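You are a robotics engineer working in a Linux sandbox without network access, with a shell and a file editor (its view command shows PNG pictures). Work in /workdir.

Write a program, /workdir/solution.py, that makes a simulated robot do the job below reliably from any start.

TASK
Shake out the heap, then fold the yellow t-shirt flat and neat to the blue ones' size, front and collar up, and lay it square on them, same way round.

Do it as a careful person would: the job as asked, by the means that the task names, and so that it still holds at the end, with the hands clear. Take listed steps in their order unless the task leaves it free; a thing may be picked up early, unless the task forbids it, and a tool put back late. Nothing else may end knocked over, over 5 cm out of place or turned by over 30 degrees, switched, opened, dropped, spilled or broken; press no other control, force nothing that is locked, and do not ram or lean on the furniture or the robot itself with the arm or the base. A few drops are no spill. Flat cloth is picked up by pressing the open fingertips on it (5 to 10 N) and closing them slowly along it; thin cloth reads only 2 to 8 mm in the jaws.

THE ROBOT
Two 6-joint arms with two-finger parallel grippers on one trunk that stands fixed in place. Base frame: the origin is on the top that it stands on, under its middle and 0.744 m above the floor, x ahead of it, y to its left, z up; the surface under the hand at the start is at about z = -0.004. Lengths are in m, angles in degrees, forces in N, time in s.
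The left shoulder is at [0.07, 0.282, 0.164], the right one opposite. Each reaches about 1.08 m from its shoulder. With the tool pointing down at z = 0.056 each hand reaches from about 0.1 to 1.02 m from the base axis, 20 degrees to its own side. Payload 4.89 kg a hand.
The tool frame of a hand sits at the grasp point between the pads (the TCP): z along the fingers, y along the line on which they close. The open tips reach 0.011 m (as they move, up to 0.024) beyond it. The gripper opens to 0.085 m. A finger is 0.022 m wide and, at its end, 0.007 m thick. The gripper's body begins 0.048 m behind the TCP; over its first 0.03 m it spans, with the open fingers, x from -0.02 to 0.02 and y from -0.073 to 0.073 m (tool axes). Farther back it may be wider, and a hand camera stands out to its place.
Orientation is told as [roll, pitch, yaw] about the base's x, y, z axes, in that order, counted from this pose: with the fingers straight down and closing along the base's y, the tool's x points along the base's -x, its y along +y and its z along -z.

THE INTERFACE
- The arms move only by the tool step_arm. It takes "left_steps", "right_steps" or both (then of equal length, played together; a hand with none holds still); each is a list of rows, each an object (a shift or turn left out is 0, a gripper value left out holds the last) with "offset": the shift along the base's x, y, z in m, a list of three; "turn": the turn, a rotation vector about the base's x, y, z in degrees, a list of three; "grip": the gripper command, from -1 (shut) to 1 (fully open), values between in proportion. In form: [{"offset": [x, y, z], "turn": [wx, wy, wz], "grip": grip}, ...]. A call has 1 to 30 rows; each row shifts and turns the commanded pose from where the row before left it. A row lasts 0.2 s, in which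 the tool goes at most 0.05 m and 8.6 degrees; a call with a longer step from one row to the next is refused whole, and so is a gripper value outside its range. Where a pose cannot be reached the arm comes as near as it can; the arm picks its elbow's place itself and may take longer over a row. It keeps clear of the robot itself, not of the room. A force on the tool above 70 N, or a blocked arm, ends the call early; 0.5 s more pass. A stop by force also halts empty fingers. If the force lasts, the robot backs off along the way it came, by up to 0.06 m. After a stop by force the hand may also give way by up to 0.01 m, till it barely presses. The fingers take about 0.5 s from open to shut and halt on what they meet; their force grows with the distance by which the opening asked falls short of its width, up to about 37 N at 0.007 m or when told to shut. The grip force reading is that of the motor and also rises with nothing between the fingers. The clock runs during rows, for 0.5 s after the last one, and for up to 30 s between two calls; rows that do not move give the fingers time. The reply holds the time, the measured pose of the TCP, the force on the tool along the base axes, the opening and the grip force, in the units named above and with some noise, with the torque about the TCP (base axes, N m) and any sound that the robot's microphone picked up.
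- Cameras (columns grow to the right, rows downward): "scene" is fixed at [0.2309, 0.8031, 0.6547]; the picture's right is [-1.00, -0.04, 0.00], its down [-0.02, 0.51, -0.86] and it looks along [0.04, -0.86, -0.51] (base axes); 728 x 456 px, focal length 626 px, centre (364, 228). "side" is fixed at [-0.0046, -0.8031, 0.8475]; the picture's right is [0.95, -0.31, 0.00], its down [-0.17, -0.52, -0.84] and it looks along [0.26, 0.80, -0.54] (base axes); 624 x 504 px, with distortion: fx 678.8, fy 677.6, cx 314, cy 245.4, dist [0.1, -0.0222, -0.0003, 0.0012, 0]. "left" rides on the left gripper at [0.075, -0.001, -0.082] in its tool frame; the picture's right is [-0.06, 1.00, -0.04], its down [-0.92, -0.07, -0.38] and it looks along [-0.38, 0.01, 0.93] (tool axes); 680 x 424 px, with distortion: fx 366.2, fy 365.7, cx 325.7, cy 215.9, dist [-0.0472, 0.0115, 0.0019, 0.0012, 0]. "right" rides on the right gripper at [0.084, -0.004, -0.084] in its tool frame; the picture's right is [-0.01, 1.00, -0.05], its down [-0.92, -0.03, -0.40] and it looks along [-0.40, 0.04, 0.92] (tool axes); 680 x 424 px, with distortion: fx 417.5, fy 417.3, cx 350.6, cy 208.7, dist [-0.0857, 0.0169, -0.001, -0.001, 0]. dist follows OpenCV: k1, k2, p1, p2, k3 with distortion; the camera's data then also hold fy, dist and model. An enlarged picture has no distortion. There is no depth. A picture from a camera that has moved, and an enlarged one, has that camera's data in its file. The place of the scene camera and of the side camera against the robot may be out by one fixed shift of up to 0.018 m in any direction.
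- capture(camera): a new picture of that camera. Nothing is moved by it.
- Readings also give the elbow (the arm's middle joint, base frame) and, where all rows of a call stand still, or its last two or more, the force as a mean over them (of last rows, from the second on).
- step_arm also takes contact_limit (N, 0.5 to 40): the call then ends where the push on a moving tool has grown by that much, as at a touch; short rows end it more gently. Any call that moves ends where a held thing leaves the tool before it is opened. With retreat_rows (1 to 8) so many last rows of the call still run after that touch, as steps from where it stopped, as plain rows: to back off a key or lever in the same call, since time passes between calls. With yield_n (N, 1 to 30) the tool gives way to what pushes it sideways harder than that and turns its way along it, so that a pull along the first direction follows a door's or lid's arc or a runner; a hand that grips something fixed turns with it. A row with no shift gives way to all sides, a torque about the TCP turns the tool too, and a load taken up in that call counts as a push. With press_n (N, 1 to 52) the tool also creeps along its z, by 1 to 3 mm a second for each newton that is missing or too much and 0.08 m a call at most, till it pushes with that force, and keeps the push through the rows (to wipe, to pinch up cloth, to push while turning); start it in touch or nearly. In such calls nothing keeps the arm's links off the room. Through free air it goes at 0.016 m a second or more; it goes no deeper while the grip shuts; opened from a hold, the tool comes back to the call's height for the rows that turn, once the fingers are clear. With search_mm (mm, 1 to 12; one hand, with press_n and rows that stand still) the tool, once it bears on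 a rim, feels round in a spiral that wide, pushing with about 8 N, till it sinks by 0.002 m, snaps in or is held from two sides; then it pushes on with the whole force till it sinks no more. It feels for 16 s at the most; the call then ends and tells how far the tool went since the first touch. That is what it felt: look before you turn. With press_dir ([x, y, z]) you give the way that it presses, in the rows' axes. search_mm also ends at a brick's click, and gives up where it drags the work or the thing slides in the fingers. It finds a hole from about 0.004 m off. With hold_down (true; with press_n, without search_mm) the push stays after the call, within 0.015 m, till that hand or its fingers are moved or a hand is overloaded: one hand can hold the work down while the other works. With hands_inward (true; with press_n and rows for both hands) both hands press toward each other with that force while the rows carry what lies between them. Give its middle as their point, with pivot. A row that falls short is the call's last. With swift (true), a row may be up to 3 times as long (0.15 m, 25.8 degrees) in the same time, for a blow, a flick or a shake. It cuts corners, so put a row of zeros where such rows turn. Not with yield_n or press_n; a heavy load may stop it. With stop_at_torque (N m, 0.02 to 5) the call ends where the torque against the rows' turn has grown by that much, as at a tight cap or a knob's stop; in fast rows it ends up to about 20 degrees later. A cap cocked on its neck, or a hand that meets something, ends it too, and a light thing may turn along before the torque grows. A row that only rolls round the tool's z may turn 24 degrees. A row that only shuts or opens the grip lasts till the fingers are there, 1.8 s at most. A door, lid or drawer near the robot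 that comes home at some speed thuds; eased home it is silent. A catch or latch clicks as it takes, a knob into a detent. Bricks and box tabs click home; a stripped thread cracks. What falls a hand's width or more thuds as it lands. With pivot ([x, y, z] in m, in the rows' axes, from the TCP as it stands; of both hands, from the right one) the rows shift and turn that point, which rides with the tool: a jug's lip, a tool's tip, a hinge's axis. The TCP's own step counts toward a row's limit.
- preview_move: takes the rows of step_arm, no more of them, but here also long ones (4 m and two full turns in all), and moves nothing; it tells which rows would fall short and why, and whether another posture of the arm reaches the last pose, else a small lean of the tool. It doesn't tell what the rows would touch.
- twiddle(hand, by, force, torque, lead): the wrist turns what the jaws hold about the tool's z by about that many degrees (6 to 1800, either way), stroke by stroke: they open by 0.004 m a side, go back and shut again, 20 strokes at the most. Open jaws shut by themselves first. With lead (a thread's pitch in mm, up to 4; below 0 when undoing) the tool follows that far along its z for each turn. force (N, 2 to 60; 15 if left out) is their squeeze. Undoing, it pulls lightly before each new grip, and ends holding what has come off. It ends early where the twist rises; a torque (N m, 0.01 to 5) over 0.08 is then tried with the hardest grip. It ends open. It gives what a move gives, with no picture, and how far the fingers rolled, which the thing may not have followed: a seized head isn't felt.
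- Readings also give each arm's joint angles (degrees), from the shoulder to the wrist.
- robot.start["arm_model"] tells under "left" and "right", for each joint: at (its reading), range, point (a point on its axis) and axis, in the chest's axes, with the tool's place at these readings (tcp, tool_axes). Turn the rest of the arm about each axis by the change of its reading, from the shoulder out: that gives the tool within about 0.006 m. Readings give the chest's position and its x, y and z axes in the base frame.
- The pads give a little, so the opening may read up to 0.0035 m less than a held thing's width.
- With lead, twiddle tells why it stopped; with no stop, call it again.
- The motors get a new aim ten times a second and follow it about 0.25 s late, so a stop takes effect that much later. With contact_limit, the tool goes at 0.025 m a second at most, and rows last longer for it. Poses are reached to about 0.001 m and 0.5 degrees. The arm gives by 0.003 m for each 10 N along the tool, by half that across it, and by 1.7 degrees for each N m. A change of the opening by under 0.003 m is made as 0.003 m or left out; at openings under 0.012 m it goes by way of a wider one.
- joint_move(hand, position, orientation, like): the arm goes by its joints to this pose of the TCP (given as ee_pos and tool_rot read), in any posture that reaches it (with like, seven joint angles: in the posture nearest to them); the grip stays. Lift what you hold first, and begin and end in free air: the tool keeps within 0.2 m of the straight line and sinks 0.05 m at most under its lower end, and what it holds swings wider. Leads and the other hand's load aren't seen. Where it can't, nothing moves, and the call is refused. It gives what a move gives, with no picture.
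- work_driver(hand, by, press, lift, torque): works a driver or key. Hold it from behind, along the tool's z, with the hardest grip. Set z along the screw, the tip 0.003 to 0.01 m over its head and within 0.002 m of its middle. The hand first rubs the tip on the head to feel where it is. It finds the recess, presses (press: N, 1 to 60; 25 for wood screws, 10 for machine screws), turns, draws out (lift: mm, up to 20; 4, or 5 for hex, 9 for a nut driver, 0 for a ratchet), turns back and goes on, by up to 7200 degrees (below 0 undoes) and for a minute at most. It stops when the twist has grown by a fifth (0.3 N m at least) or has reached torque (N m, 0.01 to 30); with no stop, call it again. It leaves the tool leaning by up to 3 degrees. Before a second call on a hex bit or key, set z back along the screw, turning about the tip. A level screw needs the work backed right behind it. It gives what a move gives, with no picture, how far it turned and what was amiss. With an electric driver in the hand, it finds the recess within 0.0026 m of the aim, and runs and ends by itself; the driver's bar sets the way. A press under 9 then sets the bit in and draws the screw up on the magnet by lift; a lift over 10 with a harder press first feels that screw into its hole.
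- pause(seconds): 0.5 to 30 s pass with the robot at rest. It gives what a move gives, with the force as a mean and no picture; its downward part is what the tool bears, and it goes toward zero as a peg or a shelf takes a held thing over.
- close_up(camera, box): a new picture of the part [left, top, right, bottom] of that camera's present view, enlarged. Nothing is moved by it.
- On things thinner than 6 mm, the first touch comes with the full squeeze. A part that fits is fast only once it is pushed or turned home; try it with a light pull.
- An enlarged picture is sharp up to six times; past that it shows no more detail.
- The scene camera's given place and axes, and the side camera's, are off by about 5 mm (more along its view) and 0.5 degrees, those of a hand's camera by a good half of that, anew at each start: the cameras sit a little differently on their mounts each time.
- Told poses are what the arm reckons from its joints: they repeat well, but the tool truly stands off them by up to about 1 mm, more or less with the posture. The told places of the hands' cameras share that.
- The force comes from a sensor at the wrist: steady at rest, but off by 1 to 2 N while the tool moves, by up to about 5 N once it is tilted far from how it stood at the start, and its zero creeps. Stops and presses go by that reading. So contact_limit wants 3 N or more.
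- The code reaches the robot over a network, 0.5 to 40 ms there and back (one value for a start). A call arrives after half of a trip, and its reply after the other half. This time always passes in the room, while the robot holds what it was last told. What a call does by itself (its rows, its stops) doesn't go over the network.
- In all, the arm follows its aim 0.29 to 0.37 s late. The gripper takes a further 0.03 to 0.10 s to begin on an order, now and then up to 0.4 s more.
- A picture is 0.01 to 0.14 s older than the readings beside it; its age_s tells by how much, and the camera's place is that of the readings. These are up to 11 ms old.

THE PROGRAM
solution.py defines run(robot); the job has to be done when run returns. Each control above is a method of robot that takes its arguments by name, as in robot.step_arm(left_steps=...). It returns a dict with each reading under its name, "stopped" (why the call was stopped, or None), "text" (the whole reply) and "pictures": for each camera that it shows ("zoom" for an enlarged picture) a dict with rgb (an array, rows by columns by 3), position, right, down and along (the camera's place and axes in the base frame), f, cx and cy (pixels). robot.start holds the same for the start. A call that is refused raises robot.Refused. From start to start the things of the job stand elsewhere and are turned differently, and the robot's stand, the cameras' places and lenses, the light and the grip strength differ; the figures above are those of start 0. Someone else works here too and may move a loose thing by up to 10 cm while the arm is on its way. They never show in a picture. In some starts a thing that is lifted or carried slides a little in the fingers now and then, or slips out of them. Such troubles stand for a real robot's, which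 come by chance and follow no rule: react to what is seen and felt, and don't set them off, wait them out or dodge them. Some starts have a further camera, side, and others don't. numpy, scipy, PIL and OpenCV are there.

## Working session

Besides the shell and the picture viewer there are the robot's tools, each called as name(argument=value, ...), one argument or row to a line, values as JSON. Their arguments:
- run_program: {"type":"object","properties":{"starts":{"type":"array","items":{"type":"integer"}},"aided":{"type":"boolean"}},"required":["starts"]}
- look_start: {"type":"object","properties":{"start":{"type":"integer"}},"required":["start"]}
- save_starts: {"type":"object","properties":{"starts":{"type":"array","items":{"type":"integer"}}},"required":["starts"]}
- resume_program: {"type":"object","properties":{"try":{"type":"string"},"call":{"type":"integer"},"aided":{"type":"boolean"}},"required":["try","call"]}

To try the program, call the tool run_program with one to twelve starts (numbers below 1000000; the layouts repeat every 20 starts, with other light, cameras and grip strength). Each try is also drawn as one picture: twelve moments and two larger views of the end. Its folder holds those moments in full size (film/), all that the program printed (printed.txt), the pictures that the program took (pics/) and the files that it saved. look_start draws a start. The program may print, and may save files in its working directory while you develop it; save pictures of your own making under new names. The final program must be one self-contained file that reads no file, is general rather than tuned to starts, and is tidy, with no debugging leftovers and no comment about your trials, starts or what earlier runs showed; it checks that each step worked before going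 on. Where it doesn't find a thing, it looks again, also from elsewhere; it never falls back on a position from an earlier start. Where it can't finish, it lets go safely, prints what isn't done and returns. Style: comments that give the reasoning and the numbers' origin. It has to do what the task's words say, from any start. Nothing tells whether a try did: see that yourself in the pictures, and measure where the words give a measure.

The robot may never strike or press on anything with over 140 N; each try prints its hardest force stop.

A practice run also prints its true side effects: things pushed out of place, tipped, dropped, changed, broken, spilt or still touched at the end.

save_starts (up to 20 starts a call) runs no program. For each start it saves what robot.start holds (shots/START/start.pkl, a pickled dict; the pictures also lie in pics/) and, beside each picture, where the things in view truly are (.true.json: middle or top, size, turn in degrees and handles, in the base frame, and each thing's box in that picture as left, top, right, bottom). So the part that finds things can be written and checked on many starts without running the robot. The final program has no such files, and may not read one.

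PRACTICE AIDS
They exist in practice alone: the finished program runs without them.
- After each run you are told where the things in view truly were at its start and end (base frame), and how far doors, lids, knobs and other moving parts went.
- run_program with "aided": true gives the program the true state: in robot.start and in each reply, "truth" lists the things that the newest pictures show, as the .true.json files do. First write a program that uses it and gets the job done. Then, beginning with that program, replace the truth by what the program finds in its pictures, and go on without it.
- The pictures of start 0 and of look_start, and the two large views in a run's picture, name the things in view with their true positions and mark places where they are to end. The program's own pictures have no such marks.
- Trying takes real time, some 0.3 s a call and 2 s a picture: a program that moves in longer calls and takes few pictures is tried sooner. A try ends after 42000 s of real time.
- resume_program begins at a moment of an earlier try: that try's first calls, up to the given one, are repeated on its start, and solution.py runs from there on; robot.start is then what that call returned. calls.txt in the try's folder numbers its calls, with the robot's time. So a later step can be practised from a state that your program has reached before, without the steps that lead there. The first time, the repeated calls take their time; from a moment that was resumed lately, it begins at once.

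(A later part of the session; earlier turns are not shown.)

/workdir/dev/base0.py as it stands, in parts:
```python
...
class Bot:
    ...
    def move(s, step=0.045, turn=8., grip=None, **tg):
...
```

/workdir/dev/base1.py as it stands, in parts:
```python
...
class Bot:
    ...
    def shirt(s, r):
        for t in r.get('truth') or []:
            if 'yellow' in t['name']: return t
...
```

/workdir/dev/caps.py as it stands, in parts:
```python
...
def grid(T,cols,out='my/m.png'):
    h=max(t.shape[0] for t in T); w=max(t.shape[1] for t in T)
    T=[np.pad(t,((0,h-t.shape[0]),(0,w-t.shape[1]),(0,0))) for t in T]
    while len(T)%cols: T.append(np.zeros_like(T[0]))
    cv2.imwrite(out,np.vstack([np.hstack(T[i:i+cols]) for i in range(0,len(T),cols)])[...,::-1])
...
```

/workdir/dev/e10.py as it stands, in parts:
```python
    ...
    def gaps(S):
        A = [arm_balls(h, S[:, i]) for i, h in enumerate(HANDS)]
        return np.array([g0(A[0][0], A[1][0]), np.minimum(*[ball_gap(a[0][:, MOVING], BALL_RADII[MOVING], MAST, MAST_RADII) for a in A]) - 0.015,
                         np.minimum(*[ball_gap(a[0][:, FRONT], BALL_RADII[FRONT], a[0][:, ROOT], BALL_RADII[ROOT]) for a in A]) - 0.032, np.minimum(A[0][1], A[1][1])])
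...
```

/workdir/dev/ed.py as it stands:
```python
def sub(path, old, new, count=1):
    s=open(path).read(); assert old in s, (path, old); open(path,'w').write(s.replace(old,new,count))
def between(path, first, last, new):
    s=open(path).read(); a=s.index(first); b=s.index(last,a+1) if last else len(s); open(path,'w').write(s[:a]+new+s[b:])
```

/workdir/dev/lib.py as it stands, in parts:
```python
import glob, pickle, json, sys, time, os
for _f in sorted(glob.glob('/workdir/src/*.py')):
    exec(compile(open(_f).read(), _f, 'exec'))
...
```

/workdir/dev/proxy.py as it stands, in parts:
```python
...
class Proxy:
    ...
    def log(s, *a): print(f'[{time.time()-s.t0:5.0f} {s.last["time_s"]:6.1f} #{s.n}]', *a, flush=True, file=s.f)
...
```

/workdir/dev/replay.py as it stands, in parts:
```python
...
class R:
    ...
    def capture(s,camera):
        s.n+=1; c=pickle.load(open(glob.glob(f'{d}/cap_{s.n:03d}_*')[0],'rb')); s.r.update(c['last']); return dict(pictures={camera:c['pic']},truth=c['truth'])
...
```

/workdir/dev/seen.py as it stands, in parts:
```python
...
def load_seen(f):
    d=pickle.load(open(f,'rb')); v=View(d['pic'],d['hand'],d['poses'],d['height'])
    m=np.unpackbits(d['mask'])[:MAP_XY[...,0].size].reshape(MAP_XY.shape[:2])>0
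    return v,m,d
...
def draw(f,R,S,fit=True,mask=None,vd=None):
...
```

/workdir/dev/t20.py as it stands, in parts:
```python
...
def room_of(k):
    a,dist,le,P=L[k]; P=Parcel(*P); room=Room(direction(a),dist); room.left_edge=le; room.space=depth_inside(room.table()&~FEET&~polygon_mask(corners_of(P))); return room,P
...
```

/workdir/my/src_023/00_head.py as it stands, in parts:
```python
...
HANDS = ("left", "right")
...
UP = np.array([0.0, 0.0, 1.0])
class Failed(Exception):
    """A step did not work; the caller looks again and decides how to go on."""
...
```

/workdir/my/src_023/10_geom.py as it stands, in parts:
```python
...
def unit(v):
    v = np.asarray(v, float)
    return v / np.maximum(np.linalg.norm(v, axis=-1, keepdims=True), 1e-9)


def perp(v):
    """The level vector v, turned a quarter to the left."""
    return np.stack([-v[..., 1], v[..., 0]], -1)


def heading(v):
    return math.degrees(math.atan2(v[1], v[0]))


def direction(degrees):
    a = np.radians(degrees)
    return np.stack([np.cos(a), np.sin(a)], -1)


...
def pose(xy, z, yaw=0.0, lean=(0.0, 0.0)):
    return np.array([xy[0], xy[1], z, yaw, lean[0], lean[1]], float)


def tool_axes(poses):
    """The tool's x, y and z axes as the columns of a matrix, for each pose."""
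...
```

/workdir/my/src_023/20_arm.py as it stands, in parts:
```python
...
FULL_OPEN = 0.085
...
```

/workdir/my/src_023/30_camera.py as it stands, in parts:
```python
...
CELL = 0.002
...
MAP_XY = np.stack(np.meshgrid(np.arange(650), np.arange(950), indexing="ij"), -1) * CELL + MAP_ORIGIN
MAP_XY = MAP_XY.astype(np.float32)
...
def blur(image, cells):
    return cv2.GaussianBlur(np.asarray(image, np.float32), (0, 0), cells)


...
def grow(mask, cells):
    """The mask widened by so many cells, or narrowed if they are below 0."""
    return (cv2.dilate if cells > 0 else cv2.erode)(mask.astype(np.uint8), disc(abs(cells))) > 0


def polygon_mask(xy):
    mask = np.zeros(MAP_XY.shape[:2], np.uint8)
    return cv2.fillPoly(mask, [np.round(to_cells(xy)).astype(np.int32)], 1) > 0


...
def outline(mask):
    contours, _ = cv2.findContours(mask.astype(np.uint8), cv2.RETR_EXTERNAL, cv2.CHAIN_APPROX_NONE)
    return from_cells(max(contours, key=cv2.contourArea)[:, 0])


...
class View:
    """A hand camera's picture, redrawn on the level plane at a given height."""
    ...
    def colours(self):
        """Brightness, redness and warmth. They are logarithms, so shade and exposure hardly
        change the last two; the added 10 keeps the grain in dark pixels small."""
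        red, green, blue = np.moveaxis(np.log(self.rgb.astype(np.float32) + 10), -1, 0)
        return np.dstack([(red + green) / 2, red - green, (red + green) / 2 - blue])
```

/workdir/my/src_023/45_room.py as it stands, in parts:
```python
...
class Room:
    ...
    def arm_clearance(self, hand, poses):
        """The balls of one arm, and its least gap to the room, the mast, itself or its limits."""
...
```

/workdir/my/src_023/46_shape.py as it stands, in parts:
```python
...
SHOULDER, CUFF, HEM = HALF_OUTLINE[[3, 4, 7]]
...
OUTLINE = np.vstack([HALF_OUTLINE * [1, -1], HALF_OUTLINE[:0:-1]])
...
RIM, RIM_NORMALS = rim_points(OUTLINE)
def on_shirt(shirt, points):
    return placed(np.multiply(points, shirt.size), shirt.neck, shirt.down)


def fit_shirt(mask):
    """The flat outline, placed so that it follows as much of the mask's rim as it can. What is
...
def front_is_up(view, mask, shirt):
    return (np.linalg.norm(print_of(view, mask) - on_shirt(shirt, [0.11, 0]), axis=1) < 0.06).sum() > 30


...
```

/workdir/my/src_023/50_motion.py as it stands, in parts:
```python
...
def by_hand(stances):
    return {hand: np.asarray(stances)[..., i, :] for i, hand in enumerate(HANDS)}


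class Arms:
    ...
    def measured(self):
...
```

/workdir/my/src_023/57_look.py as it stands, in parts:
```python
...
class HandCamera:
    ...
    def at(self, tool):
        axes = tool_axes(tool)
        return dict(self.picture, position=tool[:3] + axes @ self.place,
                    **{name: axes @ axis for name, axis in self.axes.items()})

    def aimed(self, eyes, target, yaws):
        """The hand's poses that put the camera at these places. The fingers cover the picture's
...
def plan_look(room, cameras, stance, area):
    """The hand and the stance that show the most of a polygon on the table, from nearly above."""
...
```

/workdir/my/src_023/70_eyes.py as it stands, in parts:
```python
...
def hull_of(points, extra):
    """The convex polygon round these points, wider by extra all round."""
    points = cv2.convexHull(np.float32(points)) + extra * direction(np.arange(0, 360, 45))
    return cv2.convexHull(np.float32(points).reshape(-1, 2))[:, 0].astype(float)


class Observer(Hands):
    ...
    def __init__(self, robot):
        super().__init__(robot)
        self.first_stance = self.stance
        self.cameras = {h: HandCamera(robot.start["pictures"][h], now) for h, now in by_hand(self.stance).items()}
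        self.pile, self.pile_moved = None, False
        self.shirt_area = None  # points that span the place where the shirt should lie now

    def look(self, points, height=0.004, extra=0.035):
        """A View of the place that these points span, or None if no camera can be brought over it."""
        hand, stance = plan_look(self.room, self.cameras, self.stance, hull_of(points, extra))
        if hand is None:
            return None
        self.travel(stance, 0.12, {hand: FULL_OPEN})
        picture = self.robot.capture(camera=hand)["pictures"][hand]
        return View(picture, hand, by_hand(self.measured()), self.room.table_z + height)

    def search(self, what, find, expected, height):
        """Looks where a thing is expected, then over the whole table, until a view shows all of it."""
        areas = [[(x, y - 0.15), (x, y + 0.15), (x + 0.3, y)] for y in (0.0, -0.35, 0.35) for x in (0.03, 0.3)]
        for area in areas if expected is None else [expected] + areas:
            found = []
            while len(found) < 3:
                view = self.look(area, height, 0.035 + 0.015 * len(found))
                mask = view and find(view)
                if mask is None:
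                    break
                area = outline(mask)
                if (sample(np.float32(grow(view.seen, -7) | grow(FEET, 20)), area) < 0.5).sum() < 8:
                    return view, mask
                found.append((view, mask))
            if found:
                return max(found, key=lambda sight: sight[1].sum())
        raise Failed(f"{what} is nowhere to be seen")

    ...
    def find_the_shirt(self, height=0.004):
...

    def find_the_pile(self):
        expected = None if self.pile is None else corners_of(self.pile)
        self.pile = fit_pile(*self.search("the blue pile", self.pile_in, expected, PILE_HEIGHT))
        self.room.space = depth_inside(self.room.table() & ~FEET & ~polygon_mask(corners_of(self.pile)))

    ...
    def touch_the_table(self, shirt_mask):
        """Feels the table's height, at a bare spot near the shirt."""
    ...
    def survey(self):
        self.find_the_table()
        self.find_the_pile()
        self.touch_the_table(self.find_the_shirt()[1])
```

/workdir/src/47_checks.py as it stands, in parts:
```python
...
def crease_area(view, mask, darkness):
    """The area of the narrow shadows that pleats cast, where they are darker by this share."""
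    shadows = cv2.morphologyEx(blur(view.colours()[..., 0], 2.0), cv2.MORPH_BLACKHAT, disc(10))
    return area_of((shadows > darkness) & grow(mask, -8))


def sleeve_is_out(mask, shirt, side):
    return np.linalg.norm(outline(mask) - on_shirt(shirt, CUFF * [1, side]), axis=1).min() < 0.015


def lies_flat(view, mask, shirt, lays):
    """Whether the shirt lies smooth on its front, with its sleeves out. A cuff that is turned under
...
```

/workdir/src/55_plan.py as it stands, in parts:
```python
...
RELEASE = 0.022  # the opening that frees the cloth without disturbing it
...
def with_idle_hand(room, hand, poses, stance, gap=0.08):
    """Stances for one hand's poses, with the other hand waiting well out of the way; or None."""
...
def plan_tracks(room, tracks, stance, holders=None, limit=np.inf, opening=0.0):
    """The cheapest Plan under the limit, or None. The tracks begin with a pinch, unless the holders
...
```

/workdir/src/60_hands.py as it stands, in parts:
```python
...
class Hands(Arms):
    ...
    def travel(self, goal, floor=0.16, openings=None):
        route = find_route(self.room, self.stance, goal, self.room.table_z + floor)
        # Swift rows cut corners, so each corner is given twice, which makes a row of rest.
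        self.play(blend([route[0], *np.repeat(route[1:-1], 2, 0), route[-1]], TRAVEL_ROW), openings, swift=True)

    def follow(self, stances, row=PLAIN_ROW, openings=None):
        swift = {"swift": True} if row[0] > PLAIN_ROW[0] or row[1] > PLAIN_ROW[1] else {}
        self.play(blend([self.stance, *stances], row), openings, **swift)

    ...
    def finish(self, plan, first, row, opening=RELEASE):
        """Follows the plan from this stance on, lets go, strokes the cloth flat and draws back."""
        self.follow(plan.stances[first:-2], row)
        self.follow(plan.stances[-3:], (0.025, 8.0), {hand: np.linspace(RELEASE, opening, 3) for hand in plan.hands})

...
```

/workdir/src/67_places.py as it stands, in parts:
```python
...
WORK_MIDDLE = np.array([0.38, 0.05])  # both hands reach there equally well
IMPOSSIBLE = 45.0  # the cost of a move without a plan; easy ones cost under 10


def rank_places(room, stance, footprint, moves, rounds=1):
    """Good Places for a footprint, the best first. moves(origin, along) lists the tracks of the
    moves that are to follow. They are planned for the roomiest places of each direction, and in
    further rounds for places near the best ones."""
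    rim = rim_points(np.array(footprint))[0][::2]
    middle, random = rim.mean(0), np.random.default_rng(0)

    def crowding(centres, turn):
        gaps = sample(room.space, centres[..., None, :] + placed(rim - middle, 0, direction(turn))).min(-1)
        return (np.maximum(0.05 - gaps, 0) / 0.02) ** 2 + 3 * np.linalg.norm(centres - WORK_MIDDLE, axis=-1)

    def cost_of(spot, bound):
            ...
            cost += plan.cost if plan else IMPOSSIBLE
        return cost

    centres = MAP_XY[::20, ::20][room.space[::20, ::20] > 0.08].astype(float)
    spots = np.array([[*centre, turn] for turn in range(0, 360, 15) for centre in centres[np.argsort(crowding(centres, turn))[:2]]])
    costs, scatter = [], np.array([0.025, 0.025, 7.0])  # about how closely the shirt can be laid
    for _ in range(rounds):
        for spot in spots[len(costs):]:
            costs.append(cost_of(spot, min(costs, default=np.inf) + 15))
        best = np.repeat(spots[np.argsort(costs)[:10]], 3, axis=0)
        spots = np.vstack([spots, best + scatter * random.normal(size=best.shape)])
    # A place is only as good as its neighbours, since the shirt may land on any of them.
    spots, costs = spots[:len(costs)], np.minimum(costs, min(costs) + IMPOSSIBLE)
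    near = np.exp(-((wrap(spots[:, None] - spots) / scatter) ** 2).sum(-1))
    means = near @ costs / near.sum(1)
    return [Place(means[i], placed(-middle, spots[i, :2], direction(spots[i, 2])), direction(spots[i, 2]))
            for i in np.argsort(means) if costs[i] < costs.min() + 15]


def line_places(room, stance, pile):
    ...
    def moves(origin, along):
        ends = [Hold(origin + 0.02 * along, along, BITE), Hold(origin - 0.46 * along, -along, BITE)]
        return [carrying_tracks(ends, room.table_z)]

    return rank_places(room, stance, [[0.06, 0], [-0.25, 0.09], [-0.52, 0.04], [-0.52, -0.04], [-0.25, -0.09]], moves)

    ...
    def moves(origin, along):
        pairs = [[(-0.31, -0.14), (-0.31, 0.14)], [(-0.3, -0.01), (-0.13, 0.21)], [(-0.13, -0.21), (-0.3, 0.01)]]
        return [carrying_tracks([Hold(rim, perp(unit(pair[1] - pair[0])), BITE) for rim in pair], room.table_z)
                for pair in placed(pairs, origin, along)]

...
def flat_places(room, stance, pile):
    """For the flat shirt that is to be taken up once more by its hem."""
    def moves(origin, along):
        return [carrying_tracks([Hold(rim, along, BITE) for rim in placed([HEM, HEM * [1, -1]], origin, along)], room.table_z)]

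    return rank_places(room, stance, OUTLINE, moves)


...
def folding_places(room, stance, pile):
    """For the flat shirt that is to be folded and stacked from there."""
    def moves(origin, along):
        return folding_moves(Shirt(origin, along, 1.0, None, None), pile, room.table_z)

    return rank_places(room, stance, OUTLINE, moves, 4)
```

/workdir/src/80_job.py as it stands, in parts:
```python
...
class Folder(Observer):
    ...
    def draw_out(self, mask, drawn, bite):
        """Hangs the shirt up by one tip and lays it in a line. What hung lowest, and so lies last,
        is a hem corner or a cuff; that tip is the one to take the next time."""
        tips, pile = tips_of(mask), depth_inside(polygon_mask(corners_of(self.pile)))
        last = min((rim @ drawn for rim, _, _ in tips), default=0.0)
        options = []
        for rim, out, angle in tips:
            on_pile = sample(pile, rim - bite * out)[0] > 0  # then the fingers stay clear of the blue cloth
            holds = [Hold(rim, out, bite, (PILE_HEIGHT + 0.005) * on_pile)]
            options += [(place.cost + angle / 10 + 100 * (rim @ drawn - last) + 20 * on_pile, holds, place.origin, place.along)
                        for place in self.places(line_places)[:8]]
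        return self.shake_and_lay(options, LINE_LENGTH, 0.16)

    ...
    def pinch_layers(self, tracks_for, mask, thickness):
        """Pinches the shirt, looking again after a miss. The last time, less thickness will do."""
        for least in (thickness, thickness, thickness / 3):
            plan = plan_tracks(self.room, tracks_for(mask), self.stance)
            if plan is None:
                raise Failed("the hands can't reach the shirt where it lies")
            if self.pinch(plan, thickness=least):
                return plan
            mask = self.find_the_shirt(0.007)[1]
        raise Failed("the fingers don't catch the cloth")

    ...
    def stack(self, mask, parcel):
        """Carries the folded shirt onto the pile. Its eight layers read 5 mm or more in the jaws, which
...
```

View /workdir/my/m.png

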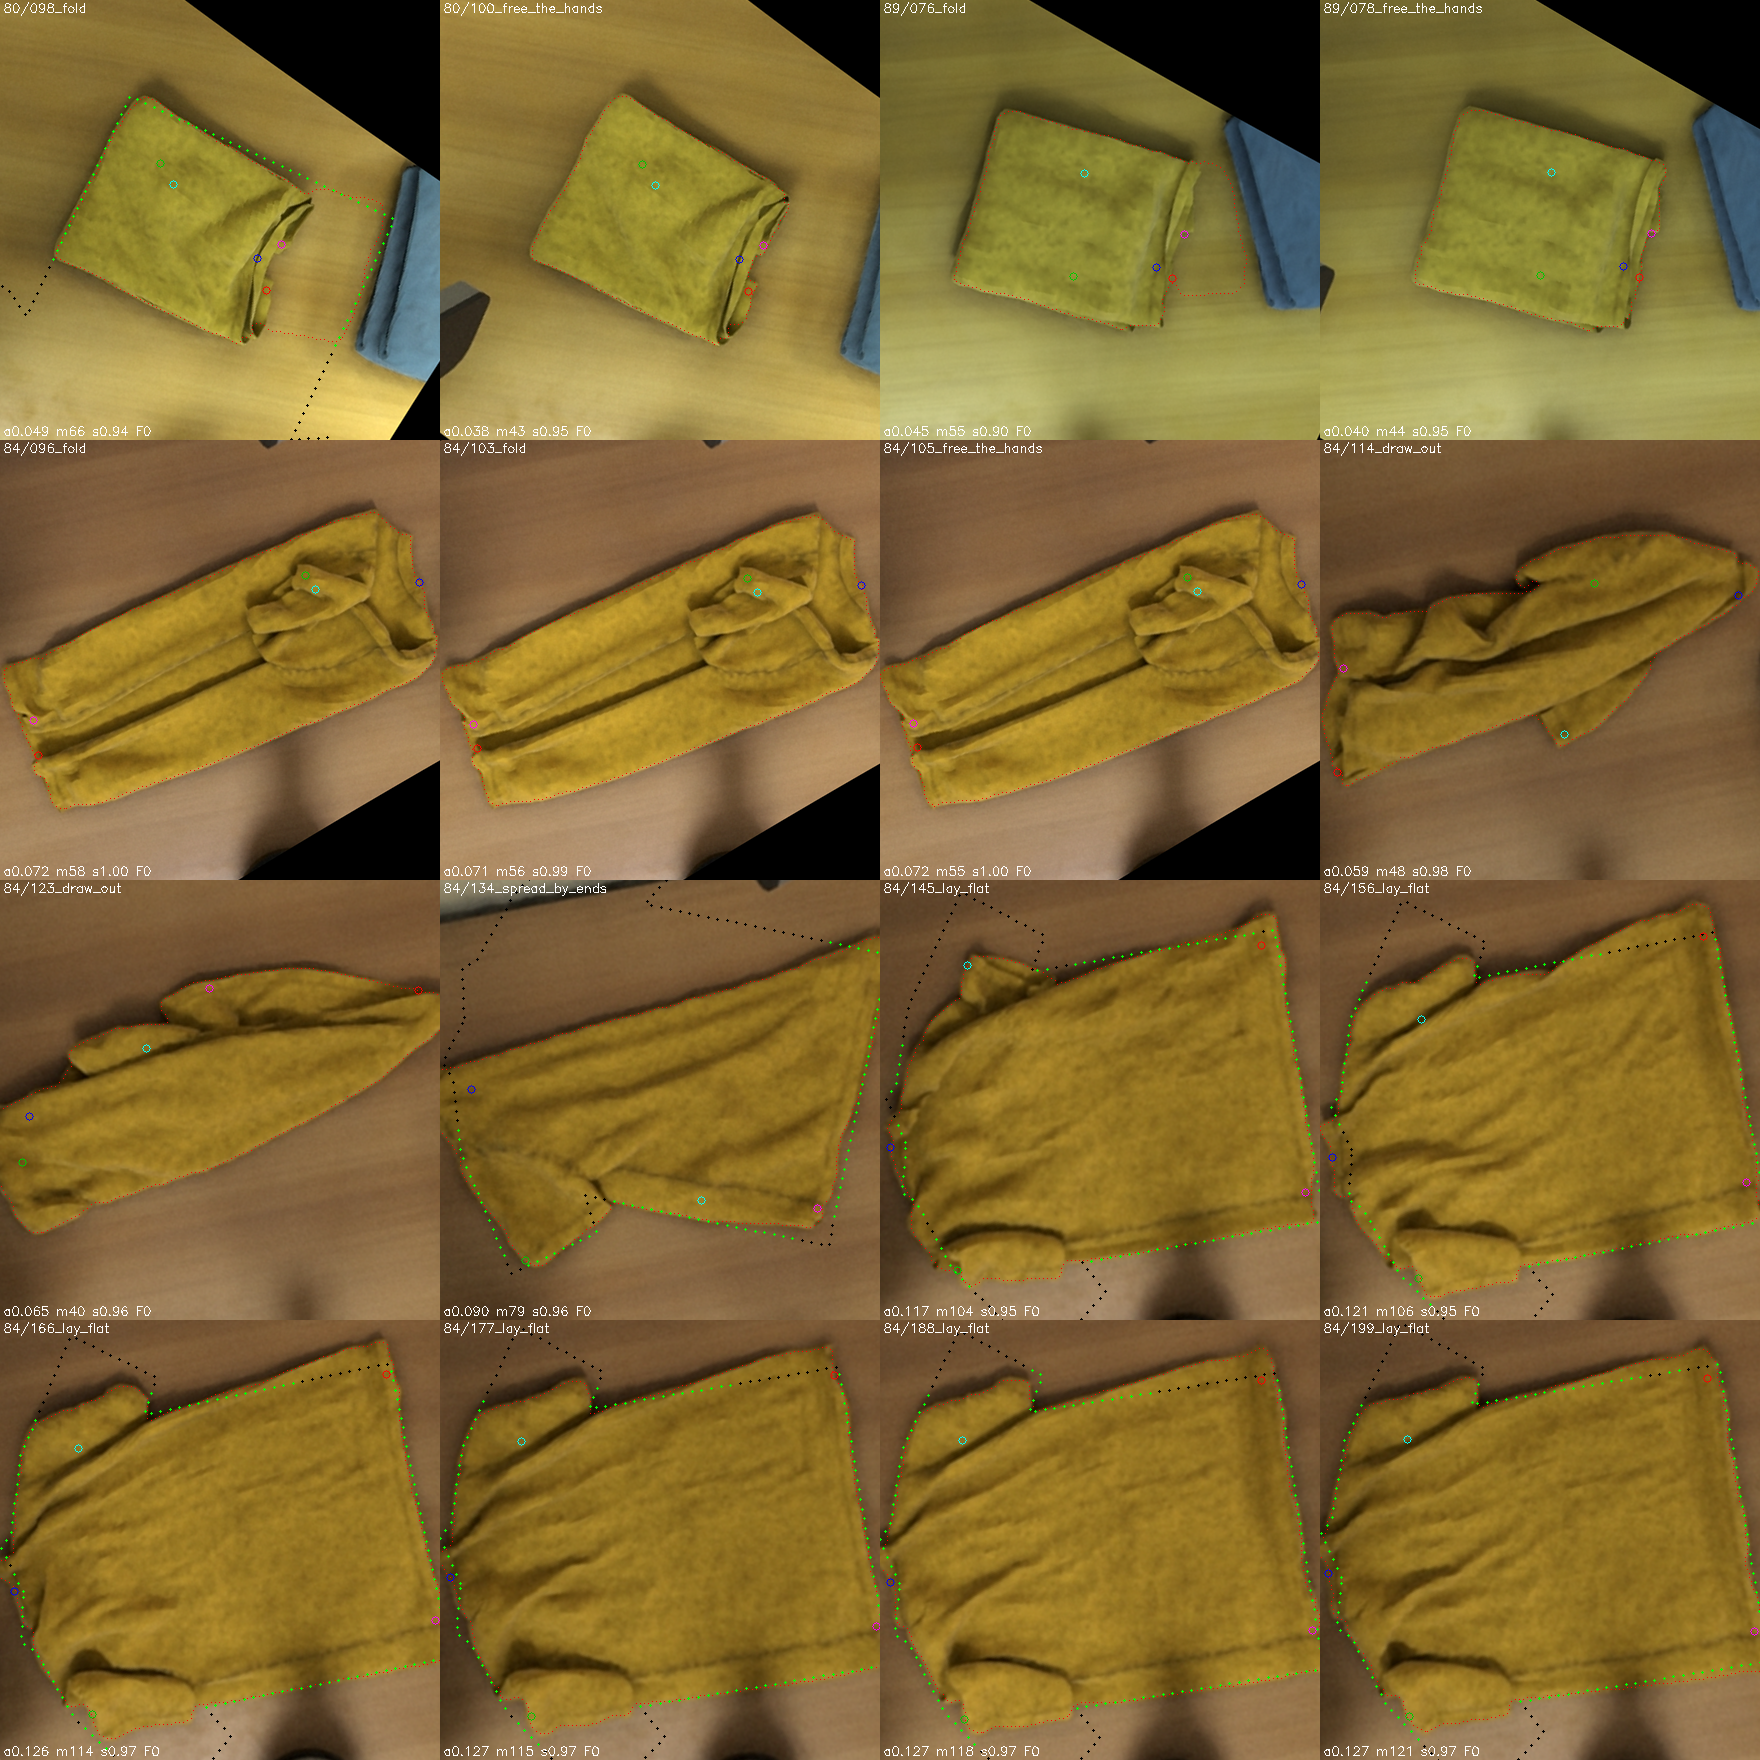

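```bash
cd /workdir && cat > dev/t35.py <<'EOF'
# states after flat lays, by the end that was held: t35.py hem|shoulders runs...
exec(open('/workdir/dev/seen.py').read().split("if __name__")[0])
T=[]
for run in sorted(sys.argv[2:]):
    L=[(int(re.search(r'#(\d+)',l)[1]),l) for l in open(f'{run}/log.txt') if l.startswith('[')]
    for f in sorted(glob.glob(f'{run}/seen_*yellow_lay_flat*')):
        n=int(f.split('seen_')[1][:3]); l=[l for k,l in L if k<n and '>> lay_flat' in l][-1]; hem=l.split()[-1]=='True'
        if hem!=(sys.argv[1]=='hem'): continue
        v,m,d=vd=load_seen(f); s=fit_shirt(m); body=np.abs(RIM[:,1])<HEM[1]+0.001; ac=(outline(m)-s.neck)@perp(s.down)
        seam=polygon_mask(on_shirt(s,[[0.03,-0.11],[0.03,0.11],[0.39,0.11],[0.39,-0.11]]))
        ready=any(k==n and 'ready_to_fold True' in l for k,l in L)
        print(f[5:25],'flat',int(lies_flat(v,m,s,1)),'ready',int(ready),f'F{int(front_is_up(v,m,s))} match {s.matched[body].mean():.2f} gap {np.abs(s.gaps[body]).max():.3f} reach {ac.max():.3f} {-ac.min():.3f} out',[int(sleeve_is_out(m,s,k)) for k in (1,-1)],f'crease {1e4*crease_area(v,m&seam,0.2):.1f}')
        T.append(draw(f,0.3,1,vd=vd))
grid(T,6)
EOF
python3 dev/t35.py hem runs/023_start*; echo; python3 dev/t35.py sh runs/023_start*
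```

```text
023_start81/seen_106 flat 1 ready 1 F0 match 1.00 gap 0.012 reach 0.216 0.201 out [0, 0] crease 0.0
023_start81/seen_200 flat 0 ready 0 F1 match 1.00 gap 0.013 reach 0.210 0.198 out [0, 0] crease 18.5
023_start81/seen_211 flat 0 ready 0 F0 match 1.00 gap 0.016 reach 0.177 0.222 out [0, 0] crease 8.2
023_start83/seen_068 flat 0 ready 1 F0 match 1.00 gap 0.015 reach 0.251 0.243 out [1, 1] crease 11.8
023_start84/seen_068 flat 0 ready 1 F0 match 0.98 gap 0.015 reach 0.215 0.186 out [0, 0] crease 0.0
023_start84/seen_145 flat 0 ready 0 F0 match 0.87 gap 0.032 reach 0.172 0.159 out [0, 0] crease 12.9
023_start84/seen_156 flat 0 ready 0 F0 match 0.84 gap 0.028 reach 0.178 0.160 out [0, 0] crease 23.7
023_start84/seen_166 flat 0 ready 0 F0 match 0.90 gap 0.024 reach 0.183 0.161 out [0, 0] crease 15.3
023_start84/seen_177 flat 0 ready 0 F0 match 0.90 gap 0.023 reach 0.182 0.162 out [0, 0] crease 36.8
023_start84/seen_188 flat 0 ready 0 F0 match 0.89 gap 0.024 reach 0.185 0.160 out [0, 0] crease 32.8
023_start84/seen_199 flat 0 ready 0 F0 match 0.96 gap 0.018 reach 0.179 0.165 out [0, 0] crease 24.1
023_start88/seen_059 flat 0 ready 0 F0 match 0.92 gap 0.029 reach 0.191 0.185 out [0, 0] crease 19.4
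023_start88/seen_070 flat 0 ready 0 F0 match 0.98 gap 0.016 reach 0.186 0.198 out [0, 0] crease 18.5
023_start88/seen_081 flat 0 ready 1 F0 match 0.98 gap 0.014 reach 0.185 0.201 out [0, 0] crease 9.8
023_start88/seen_196 flat 1 ready 0 F0 match 1.00 gap 0.009 reach 0.200 0.207 out [0, 0] crease 0.0
023_start89/seen_129 flat 1 ready 1 F0 match 1.00 gap 0.013 reach 0.227 0.244 out [0, 1] crease 3.3
023_start92/seen_055 flat 1 ready 1 F0 match 1.00 gap 0.015 reach 0.217 0.222 out [0, 0] crease 0.0
023_start99/seen_077 flat 0 ready 1 F0 match 0.97 gap 0.020 reach 0.218 0.185 out [0, 0] crease 0.8

023_start80/seen_055 flat 0 ready 0 F1 match 0.71 gap 0.037 reach 0.228 0.189 out [1, 0] crease 21.5
023_start80/seen_066 flat 0 ready 0 F0 match 0.83 gap 0.048 reach 0.214 0.180 out [0, 0] crease 1.8
023_start80/seen_077 flat 1 ready 1 F0 match 0.98 gap 0.016 reach 0.217 0.194 out [0, 0] crease 0.0
023_start80/seen_140 flat 1 ready 1 F0 match 1.00 gap 0.013 reach 0.213 0.200 out [0, 0] crease 0.0
023_start81/seen_057 flat 1 ready 1 F0 match 0.97 gap 0.018 reach 0.217 0.220 out [0, 0] crease 0.4
023_start82/seen_059 flat 1 ready 1 F0 match 1.00 gap 0.011 reach 0.205 0.231 out [0, 0] crease 4.1
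023_start82/seen_139 flat 0 ready 0 F0 match 0.94 gap 0.030 reach 0.201 0.197 out [0, 0] crease 7.0
023_start82/seen_150 flat 1 ready 1 F0 match 0.99 gap 0.017 reach 0.206 0.203 out [0, 0] crease 0.0
023_start83/seen_057 flat 0 ready 0 F1 match 1.00 gap 0.014 reach 0.244 0.212 out [1, 0] crease 16.4
023_start83/seen_141 flat 1 ready 1 F0 match 0.98 gap 0.017 reach 0.210 0.209 out [0, 0] crease 7.7
023_start84/seen_057 flat 0 ready 0 F0 match 0.98 gap 0.017 reach 0.187 0.205 out [0, 0] crease 0.0
023_start87/seen_057 flat 1 ready 1 F0 match 1.00 gap 0.015 reach 0.208 0.224 out [0, 0] crease 0.6
023_start88/seen_048 flat 0 ready 0 F0 match 0.78 gap 0.040 reach 0.217 0.187 out [0, 0] crease 32.9
023_start89/seen_055 flat 1 ready 1 F0 match 1.00 gap 0.012 reach 0.243 0.244 out [1, 1] crease 0.2
023_start89/seen_118 flat 0 ready 0 F0 match 0.94 gap 0.021 reach 0.234 0.178 out [0, 0] crease 9.0
023_start94/seen_057 flat 0 ready 0 F0 match 0.85 gap 0.046 reach 0.210 0.209 out [0, 0] crease 0.0
023_start94/seen_068 flat 1 ready 1 F0 match 1.00 gap 0.013 reach 0.199 0.211 out [0, 0] crease 0.0
023_start96/seen_055 flat 1 ready 1 F0 match 0.99 gap 0.016 reach 0.217 0.219 out [0, 0] crease 0.0
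023_start99/seen_055 flat 0 ready 0 F0 match 0.59 gap 0.039 reach 0.197 0.169 out [0, 0] crease 9.2
023_start99/seen_066 flat 0 ready 0 F0 match 0.90 gap 0.029 reach 0.225 0.195 out [0, 0] crease 0.7
```

View /workdir/my/m.png

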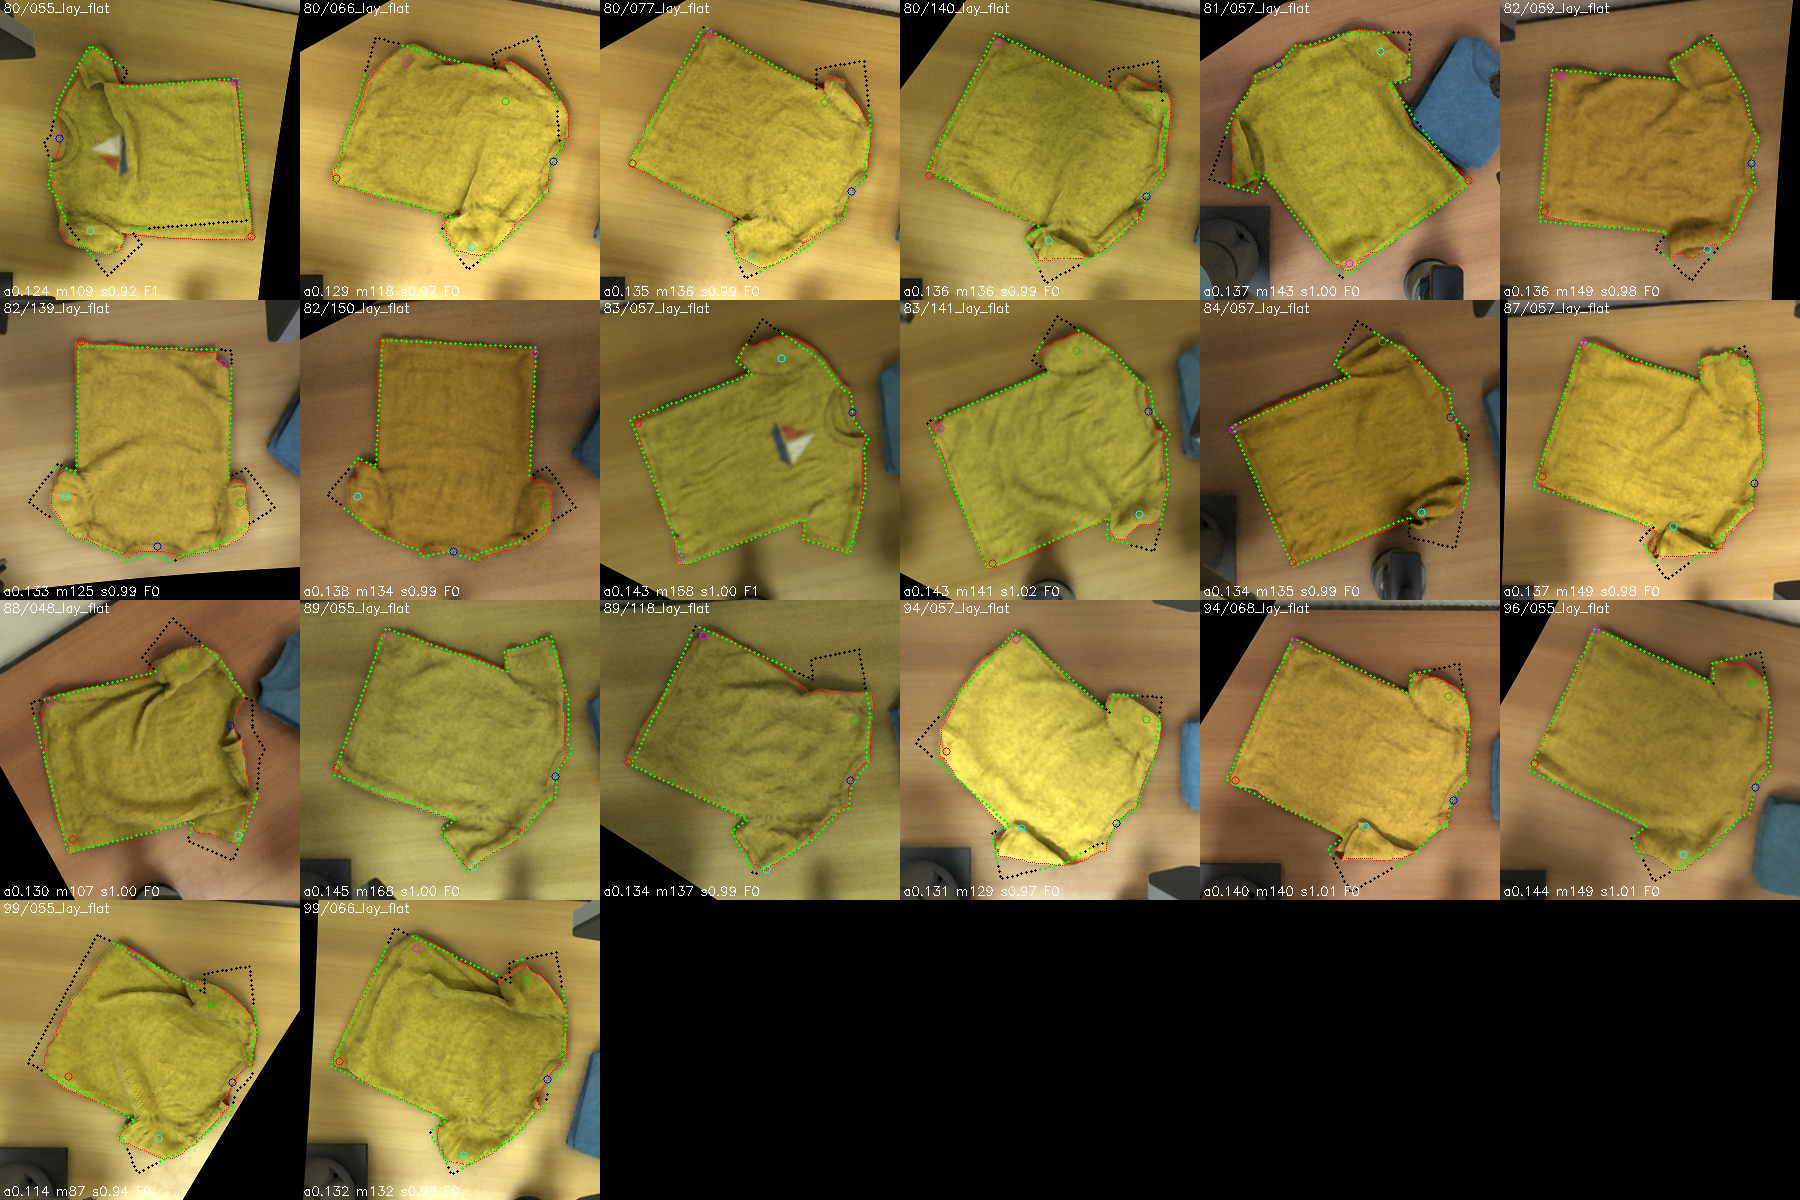

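```bash
cd /workdir && cp -r src my/src_029 && python3 - <<'EOF'
exec(open('/workdir/dev/ed.py').read())
S='/workdir/src/'
# --- calibration
s=open(S+'30_camera.py').read().rstrip('\n')+'''


def shift_between(one, other):
    """How far things lie in the other view from their places in the first, if by 3 cm at most."""
    both = grow(one.seen & other.seen, -8) & (np.linalg.norm(MAP_XY - one.eye[:2], axis=-1) < 0.22)
    # Only fine detail counts, since the arms' soft shadows move.
    first, second = ((blur(light, 1) - blur(light, 4)) * both for light in (one.colours()[..., 0], other.colours()[..., 0]))
    match = cv2.matchTemplate(second, first[15:-15, 15:-15], cv2.TM_CCORR_NORMED)
    return (np.array(np.unravel_index(match.argmax(), match.shape)) - 15) * CELL * (match.max() > 0.5)


'''
open(S+'30_camera.py','w').write(s)
s=open(S+'57_look.py').read().rstrip('\n')+'''


def plan_half_turn(room, camera, hand, stance, xy):
    """Two stances that turn a camera half round on a spot nearly above xy; or None."""
    shifts = np.arange(-0.15, 0.16, 0.05)
    choices = np.array(list(itertools.product(shifts, shifts, [0.0], range(-240, 61, 30))))
    targets = np.append(xy, 0) + choices[:, :3]
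    pairs = np.stack([camera.aimed(targets + 0.54 * UP, targets, choices[:, 3] + turn) for turn in (0, 180)], 1)
    free = (room.arm_clearance(hand, pairs.reshape(-1, 6))[1] > 0.015).reshape(-1, 2).all(1)
    order = np.argsort(np.linalg.norm(choices[:, :2], axis=1) + np.abs(choices[:, 3] + 90) / 900)
    options = (with_idle_hand(room, hand, pair, stance) for pair in pairs[order[free[order]]])
    return next((stances for stances in options if stances is not None), None)
'''
open(S+'57_look.py','w').write(s)
between(S+'70_eyes.py','    def look(self','    def search','''    def view_from(self, hand, stance, height=0.0):
        self.travel(stance, 0.12, {hand: FULL_OPEN})
        picture, poses = self.robot.capture(camera=hand)["pictures"][hand], by_hand(self.measured())
        place = picture["position"] + tool_axes(poses[hand]) @ self.camera_errors[hand]
        return View(dict(picture, position=place), hand, poses, self.room.table_z + height)

    def look(self, points, height=0.004, extra=0.035):
        """A View of the place that these points span, or None if no camera can be brought over it."""
        hand, stance = plan_look(self.room, self.cameras, self.stance, hull_of(points, extra))
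        return hand and self.view_from(hand, stance, height)

    def calibrate(self, hand, xy):
        """A camera's error shifts all that it sees one way, and the other way once it is turned half round."""
        stances = plan_half_turn(self.room, self.cameras[hand], hand, self.stance, xy)
        if stances is not None:
            one, other = (self.view_from(hand, stance) for stance in stances)
            self.camera_errors[hand] += shift_between(one, other) / 2 @ tool_axes(one.poses[hand])[:2]

''')
sub(S+'70_eyes.py','''        self.pile, self.pile_moved = None, False
''','''        self.camera_errors = {hand: np.zeros(3) for hand in HANDS}  # from the told place to the true one, in tool axes
        self.pile, self.pile_moved = None, False
''')
sub(S+'70_eyes.py','''        self.touch_the_table(self.find_the_shirt()[1])''','''        self.touch_the_table(self.find_the_shirt()[1])
        for hand in HANDS:
            self.calibrate(hand, self.shirt_area.mean(0))''')
sub(S+'70_eyes.py','''    def find_the_pile(self):''','''    def inspect(self, judge, height):
        """What the judge makes of a view of the shirt and its mask. Wood may pass for cloth where a rim
        hides its own shadow, so it takes two looks to condemn the shirt."""
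        try:
            return judge(*self.find_the_shirt(height))
        except Failed:
            eyes = np.array([self.cameras[hand].at(now)["position"] for hand, now in by_hand(self.stance).items()])
            self.shirt_area += 0.06 * unit(self.shirt_area.mean(0) - eyes[eyes[:, 2].argmax(), :2])
            return judge(*self.find_the_shirt(height))

    def find_the_pile(self):''')
EOF
sed -n '/def inspect/,/def find_the_pile/p' src/70_eyes.py
```

```text
    def inspect(self, judge, height):
        """What the judge makes of a view of the shirt and its mask. Wood may pass for cloth where a rim
        hides its own shadow, so it takes two looks to condemn the shirt."""
        try:
            return judge(*self.find_the_shirt(height))
        except Failed:
            eyes = np.array([self.cameras[hand].at(now)["position"] for hand, now in by_hand(self.stance).items()])
            self.shirt_area += 0.06 * unit(self.shirt_area.mean(0) - eyes[eyes[:, 2].argmax(), :2])
            return judge(*self.find_the_shirt(height))

    def find_the_pile(self):
```

```bash
cd /workdir && python3 - <<'EOF'
exec(open('/workdir/dev/ed.py').read())
S='/workdir/src/'
between(S+'70_eyes.py','    def inspect(self','    def find_the_pile','')
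sub(S+'57_look.py','''    options = []
    for hand, camera in cameras.items():
        poses = camera.aimed(target + choices[:, :3], target, choices[:, 3])
        change = poses - by_hand(stance)[hand]
        costs = (np.linalg.norm(choices[:, :2], axis=1) + 0.6 * choices[:, 2]
''','''    eyes, options = target + choices[:, :3], []
    # A second look from where a camera stands already would only repeat the mistakes of the first.
    present = [cameras[hand].at(now)["position"] for hand, now in by_hand(stance).items()]
    repeats = np.linalg.norm((eyes[:, None] - present) * [1, 1, 0.45], axis=-1).min(1) < 0.12
    for hand, camera in cameras.items():
        poses = camera.aimed(eyes, target, choices[:, 3])
        change = poses - by_hand(stance)[hand]
        costs = (np.linalg.norm(choices[:, :2], axis=1) + 0.6 * choices[:, 2] + repeats
''')
# --- nearby grips
s=open(S+'55_plan.py').read().rstrip('\n')+'''


def plan_near(room, tracks, stance):
    """A Plan for the tracks, or else for tracks up to 8 mm beside them. They take the cloth just
    as far, by another spot."""
    random = np.random.default_rng(0)
    for distance in np.linspace(0, 0.008, 25):
        shifted = [track + pose(distance * direction(random.uniform(0, 360)), 0) for track in tracks]
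        plan = plan_tracks(room, shifted, stance)
        if plan:
            return plan
    raise Failed("the hands can't reach the shirt where it lies")
'''
open(S+'55_plan.py','w').write(s)
sub(S+'80_job.py','''            plan = plan_tracks(self.room, tracks_for(mask), self.stance)
            if plan is None:
                raise Failed("the hands can't reach the shirt where it lies")
''','''            plan = plan_near(self.room, tracks_for(mask), self.stance)
''')
# --- release
sub(S+'60_hands.py','''{hand: np.linspace(RELEASE, opening, 3) for hand in plan.hands}''','''{hand: [max(RELEASE, opening / 2), opening] for hand in plan.hands}''')
# --- places
sub(S+'67_places.py','IMPOSSIBLE = 45.0','IMPOSSIBLE = 90.0')
EOF
python3 dev/t20.py 1 4 8 19
```

```text
1 pile [ 0.37 -0.07] -36 cpu 8 n 1 | 148 [0.47 0.31] -146 gap -0.018 [22, 19, 8, 17] [1.  1.  0.6 0.9]
4 pile [ 0.29 -0.27] 12 cpu 14 n 22 | 76 [0.25 0.29] -85 gap 0.040 [30, 22, 3, 2] [1. 1. 1. 1.] | 77 [0.26 0.28] -85 gap 0.032 [30, 28, 2, 2] [0.4 1.  0.9 1. ]
8 pile [ 0.44 -0.32] 56 cpu 11 n 2 | 62 [ 0.33 -0.2 ] 103 gap 0.020 [31, 9, 4, 2] [0.4 1.  1.  1. ] | 69 [ 0.34 -0.2 ] 106 gap 0.019 [23, 9, 4, 2] [0.9 1.  0.9 1. ]
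19 pile [ 0.23 -0.18] -17 cpu 14 n 37 | 62 [ 0.22 -0.03] 57 gap 0.033 [16, 28, 11, 4] [1. 1. 1. 1.] | 62 [ 0.26 -0.05] 58 gap 0.027 [20, 19, 14, 3] [1. 1. 1. 1.]
```

```bash
cd /workdir && python3 - <<'EOF'
exec(open('/workdir/dev/ed.py').read())
S='/workdir/src/'
sub(S+'67_places.py','''        best = np.repeat(spots[np.argsort(costs)[:10]], 3, axis=0)
        spots = np.vstack([spots, best + scatter * random.normal(size=best.shape)])
''','''        best = spots[np.argsort(costs)[np.arange(30) ** 2 // 70]]
        spots = np.vstack([spots, best + scatter * random.normal(size=best.shape) * random.uniform(0.3, 1.2, (30, 1))])
''')
sub(S+'67_places.py','OUTLINE, moves, 4)','OUTLINE, moves, 6)')
sub(S+'67_places.py','def rank_places(room, stance, footprint, moves, rounds=1):','def rank_places(room, stance, footprint, moves, rounds=1, spread=15.0):')
sub(S+'67_places.py','min(costs, default=np.inf) + 15)','min(costs, default=np.inf) + spread)')
sub(S+'67_places.py','costs.min() + 15]','costs.min() + spread]')
sub(S+'67_places.py','''"""Good Places for a footprint, the best first. moves(origin, along) lists the tracks of the
    moves that are to follow. They are planned for the roomiest places of each direction, and in
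    further rounds for places near the best ones."""''','''"""The Places for a footprint whose costs lie within spread of the best, in order. moves(origin, along)
    lists the tracks of the moves that are to follow. They are planned for the roomiest places of each
    direction, and in further rounds for places near the best ones."""''')
sub(S+'67_places.py','''room.table_z)]

    return rank_places(room, stance, OUTLINE, moves)''','''room.table_z)]

    return rank_places(room, stance, OUTLINE, moves, spread=60.0)''')
sub(S+'67_places.py','''"""For the flat shirt that is to be taken up once more by its hem."""''','''"""For the flat shirt that is to be taken up once more by its hem. Cramped ones will do too."""''')
EOF
python3 dev/t20.py 1 4 8 19; python3 - <<'EOF'
exec(open('/workdir/dev/t20.py').read().split("def job")[0])
for k in sorted(L):
    room,P=room_of(k); print(k,'wall',L[k][0],round(L[k][1],2),'left',round(L[k][2],2),'pile from wall',round(room.wall_distance-P.middle@room.wall_normal,2),'from left',round(room.left_edge-P.middle@room.grain,2),'turn',round(heading(P.up)-L[k][0]),P.middle)
for k in (1,4,8):
    room,P=room_of(k); print(k,[(round(p.cost),round(heading(p.along))) for p in flat_places(room,st,P)])
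EOF
```

```text
1 pile [ 0.37 -0.07] -36 cpu 13 n 27 | 133 [0.47 0.32] -149 gap -0.007 [35, 27, 10, 17] [0.9 1.  1.  1. ] | 133 [0.47 0.32] -147 gap -0.013 [28, 28, 8, 16] [0.9 1.  0.6 1. ]
4 pile [ 0.29 -0.27] 12 cpu 20 n 29 | 71 [ 0.38 -0.16] 117 gap -0.016 [16, 19, 3, 3] [1. 1. 1. 1.] | 85 [ 0.4  -0.13] 118 gap 0.003 [17, 19, 3, 9] [1.  1.  1.  0.8]
8 pile [ 0.44 -0.32] 56 cpu 17 n 7 | 50 [ 0.38 -0.21] 110 gap -0.017 [7, 5, 5, 3] [1. 1. 1. 1.] | 52 [ 0.37 -0.21] 107 gap -0.008 [8, 4, 4, 3] [1. 1. 1. 1.]
19 pile [ 0.23 -0.18] -17 cpu 26 n 73 | 61 [ 0.26 -0.07] 66 gap 0.018 [13, 19, 21, 4] [1. 1. 1. 1.] | 64 [ 0.27 -0.06] 65 gap 0.029 [12, 19, 22, 3] [1. 1. 1. 1.]
0 wall -10.5 0.71 left 0.67 pile from wall 0.34 from left 0.93 turn -5 [ 0.31  -0.329]
1 wall 14 0.62 left 0.7 pile from wall 0.28 from left 0.86 turn -50 [ 0.365 -0.07 ]
2 wall 7.5 0.74 left 0.49 pile from wall 0.33 from left 0.92 turn -40 [ 0.467 -0.365]
3 wall 14.5 0.67 left 0.47 pile from wall 0.36 from left 0.91 turn -10 [ 0.405 -0.35 ]
4 wall 11 0.63 left 0.51 pile from wall 0.4 from left 0.83 turn 2 [ 0.289 -0.274]
5 wall -2.0 0.74 left 0.69 pile from wall 0.27 from left 0.84 turn 8 [ 0.471 -0.167]
6 wall -6.000000000000001 0.7 left 0.66 pile from wall 0.29 from left 0.87 turn 44 [ 0.385 -0.257]
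7 wall 4 0.73 left 0.5 pile from wall 0.39 from left 0.94 turn -14 [ 0.367 -0.414]
8 wall 32 0.56 left 0.39 pile from wall 0.36 from left 0.89 turn 24 [ 0.44  -0.322]
9 wall 4.5 0.7 left 0.55 pile from wall 0.33 from left 0.83 turn 9 [ 0.399 -0.252]
10 wall -2 0.72 left 0.5 pile from wall 0.35 from left 0.91 turn -21 [ 0.358 -0.429]
11 wall 9 0.74 left 0.52 pile from wall 0.24 from left 0.82 turn -25 [ 0.538 -0.219]
12 wall 8 0.71 left 0.61 pile from wall 0.31 from left 0.92 turn -31 [ 0.439 -0.25 ]
13 wall -5.5 0.73 left 0.72 pile from wall 0.39 from left 0.94 turn -15 [ 0.321 -0.259]
14 wall 0 0.66 left 0.68 pile from wall 0.34 from left 0.9 turn -87 [ 0.323 -0.218]
15 wall -7.0 0.71 left 0.63 pile from wall 0.25 from left 0.84 turn 66 [ 0.433 -0.26 ]
16 wall -12.5 0.66 left 0.74 pile from wall 0.42 from left 0.89 turn -86 [ 0.205 -0.201]
17 wall -10.0 0.72 left 0.6 pile from wall 0.35 from left 0.87 turn -11 [ 0.32  -0.337]
18 wall 3.0000000000000004 0.71 left 0.7 pile from wall 0.41 from left 0.91 turn -4 [ 0.307 -0.188]
19 wall -5.5 0.65 left 0.7 pile from wall 0.4 from left 0.86 turn -11 [ 0.232 -0.184]
1 [(17, -75), (19, 30), (28, 105), (30, 45), (31, 120), (38, 60), (41, 135)]
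4 [(0, -75), (1, -90), (1, -75), (2, -90), (2, -60), (3, -165), (3, -165), (3, 30), (4, -15), (4, -60), (4, 15), (4, 15), (5, -30), (7, 60), (8, -150), (8, -15), (9, 60), (9, 0), (9, 30), (10, -135), (11, -30), (13, -105), (16, 180), (16, -150), (17, 45), (17, 120), (18, 75), (20, 75)]
8 [(3, -75), (3, -30), (3, -75), (3, -15), (5, 0), (6, -60), (9, -90), (13, -45), (13, 45), (13, -45), (18, -105), (24, 30)]
```

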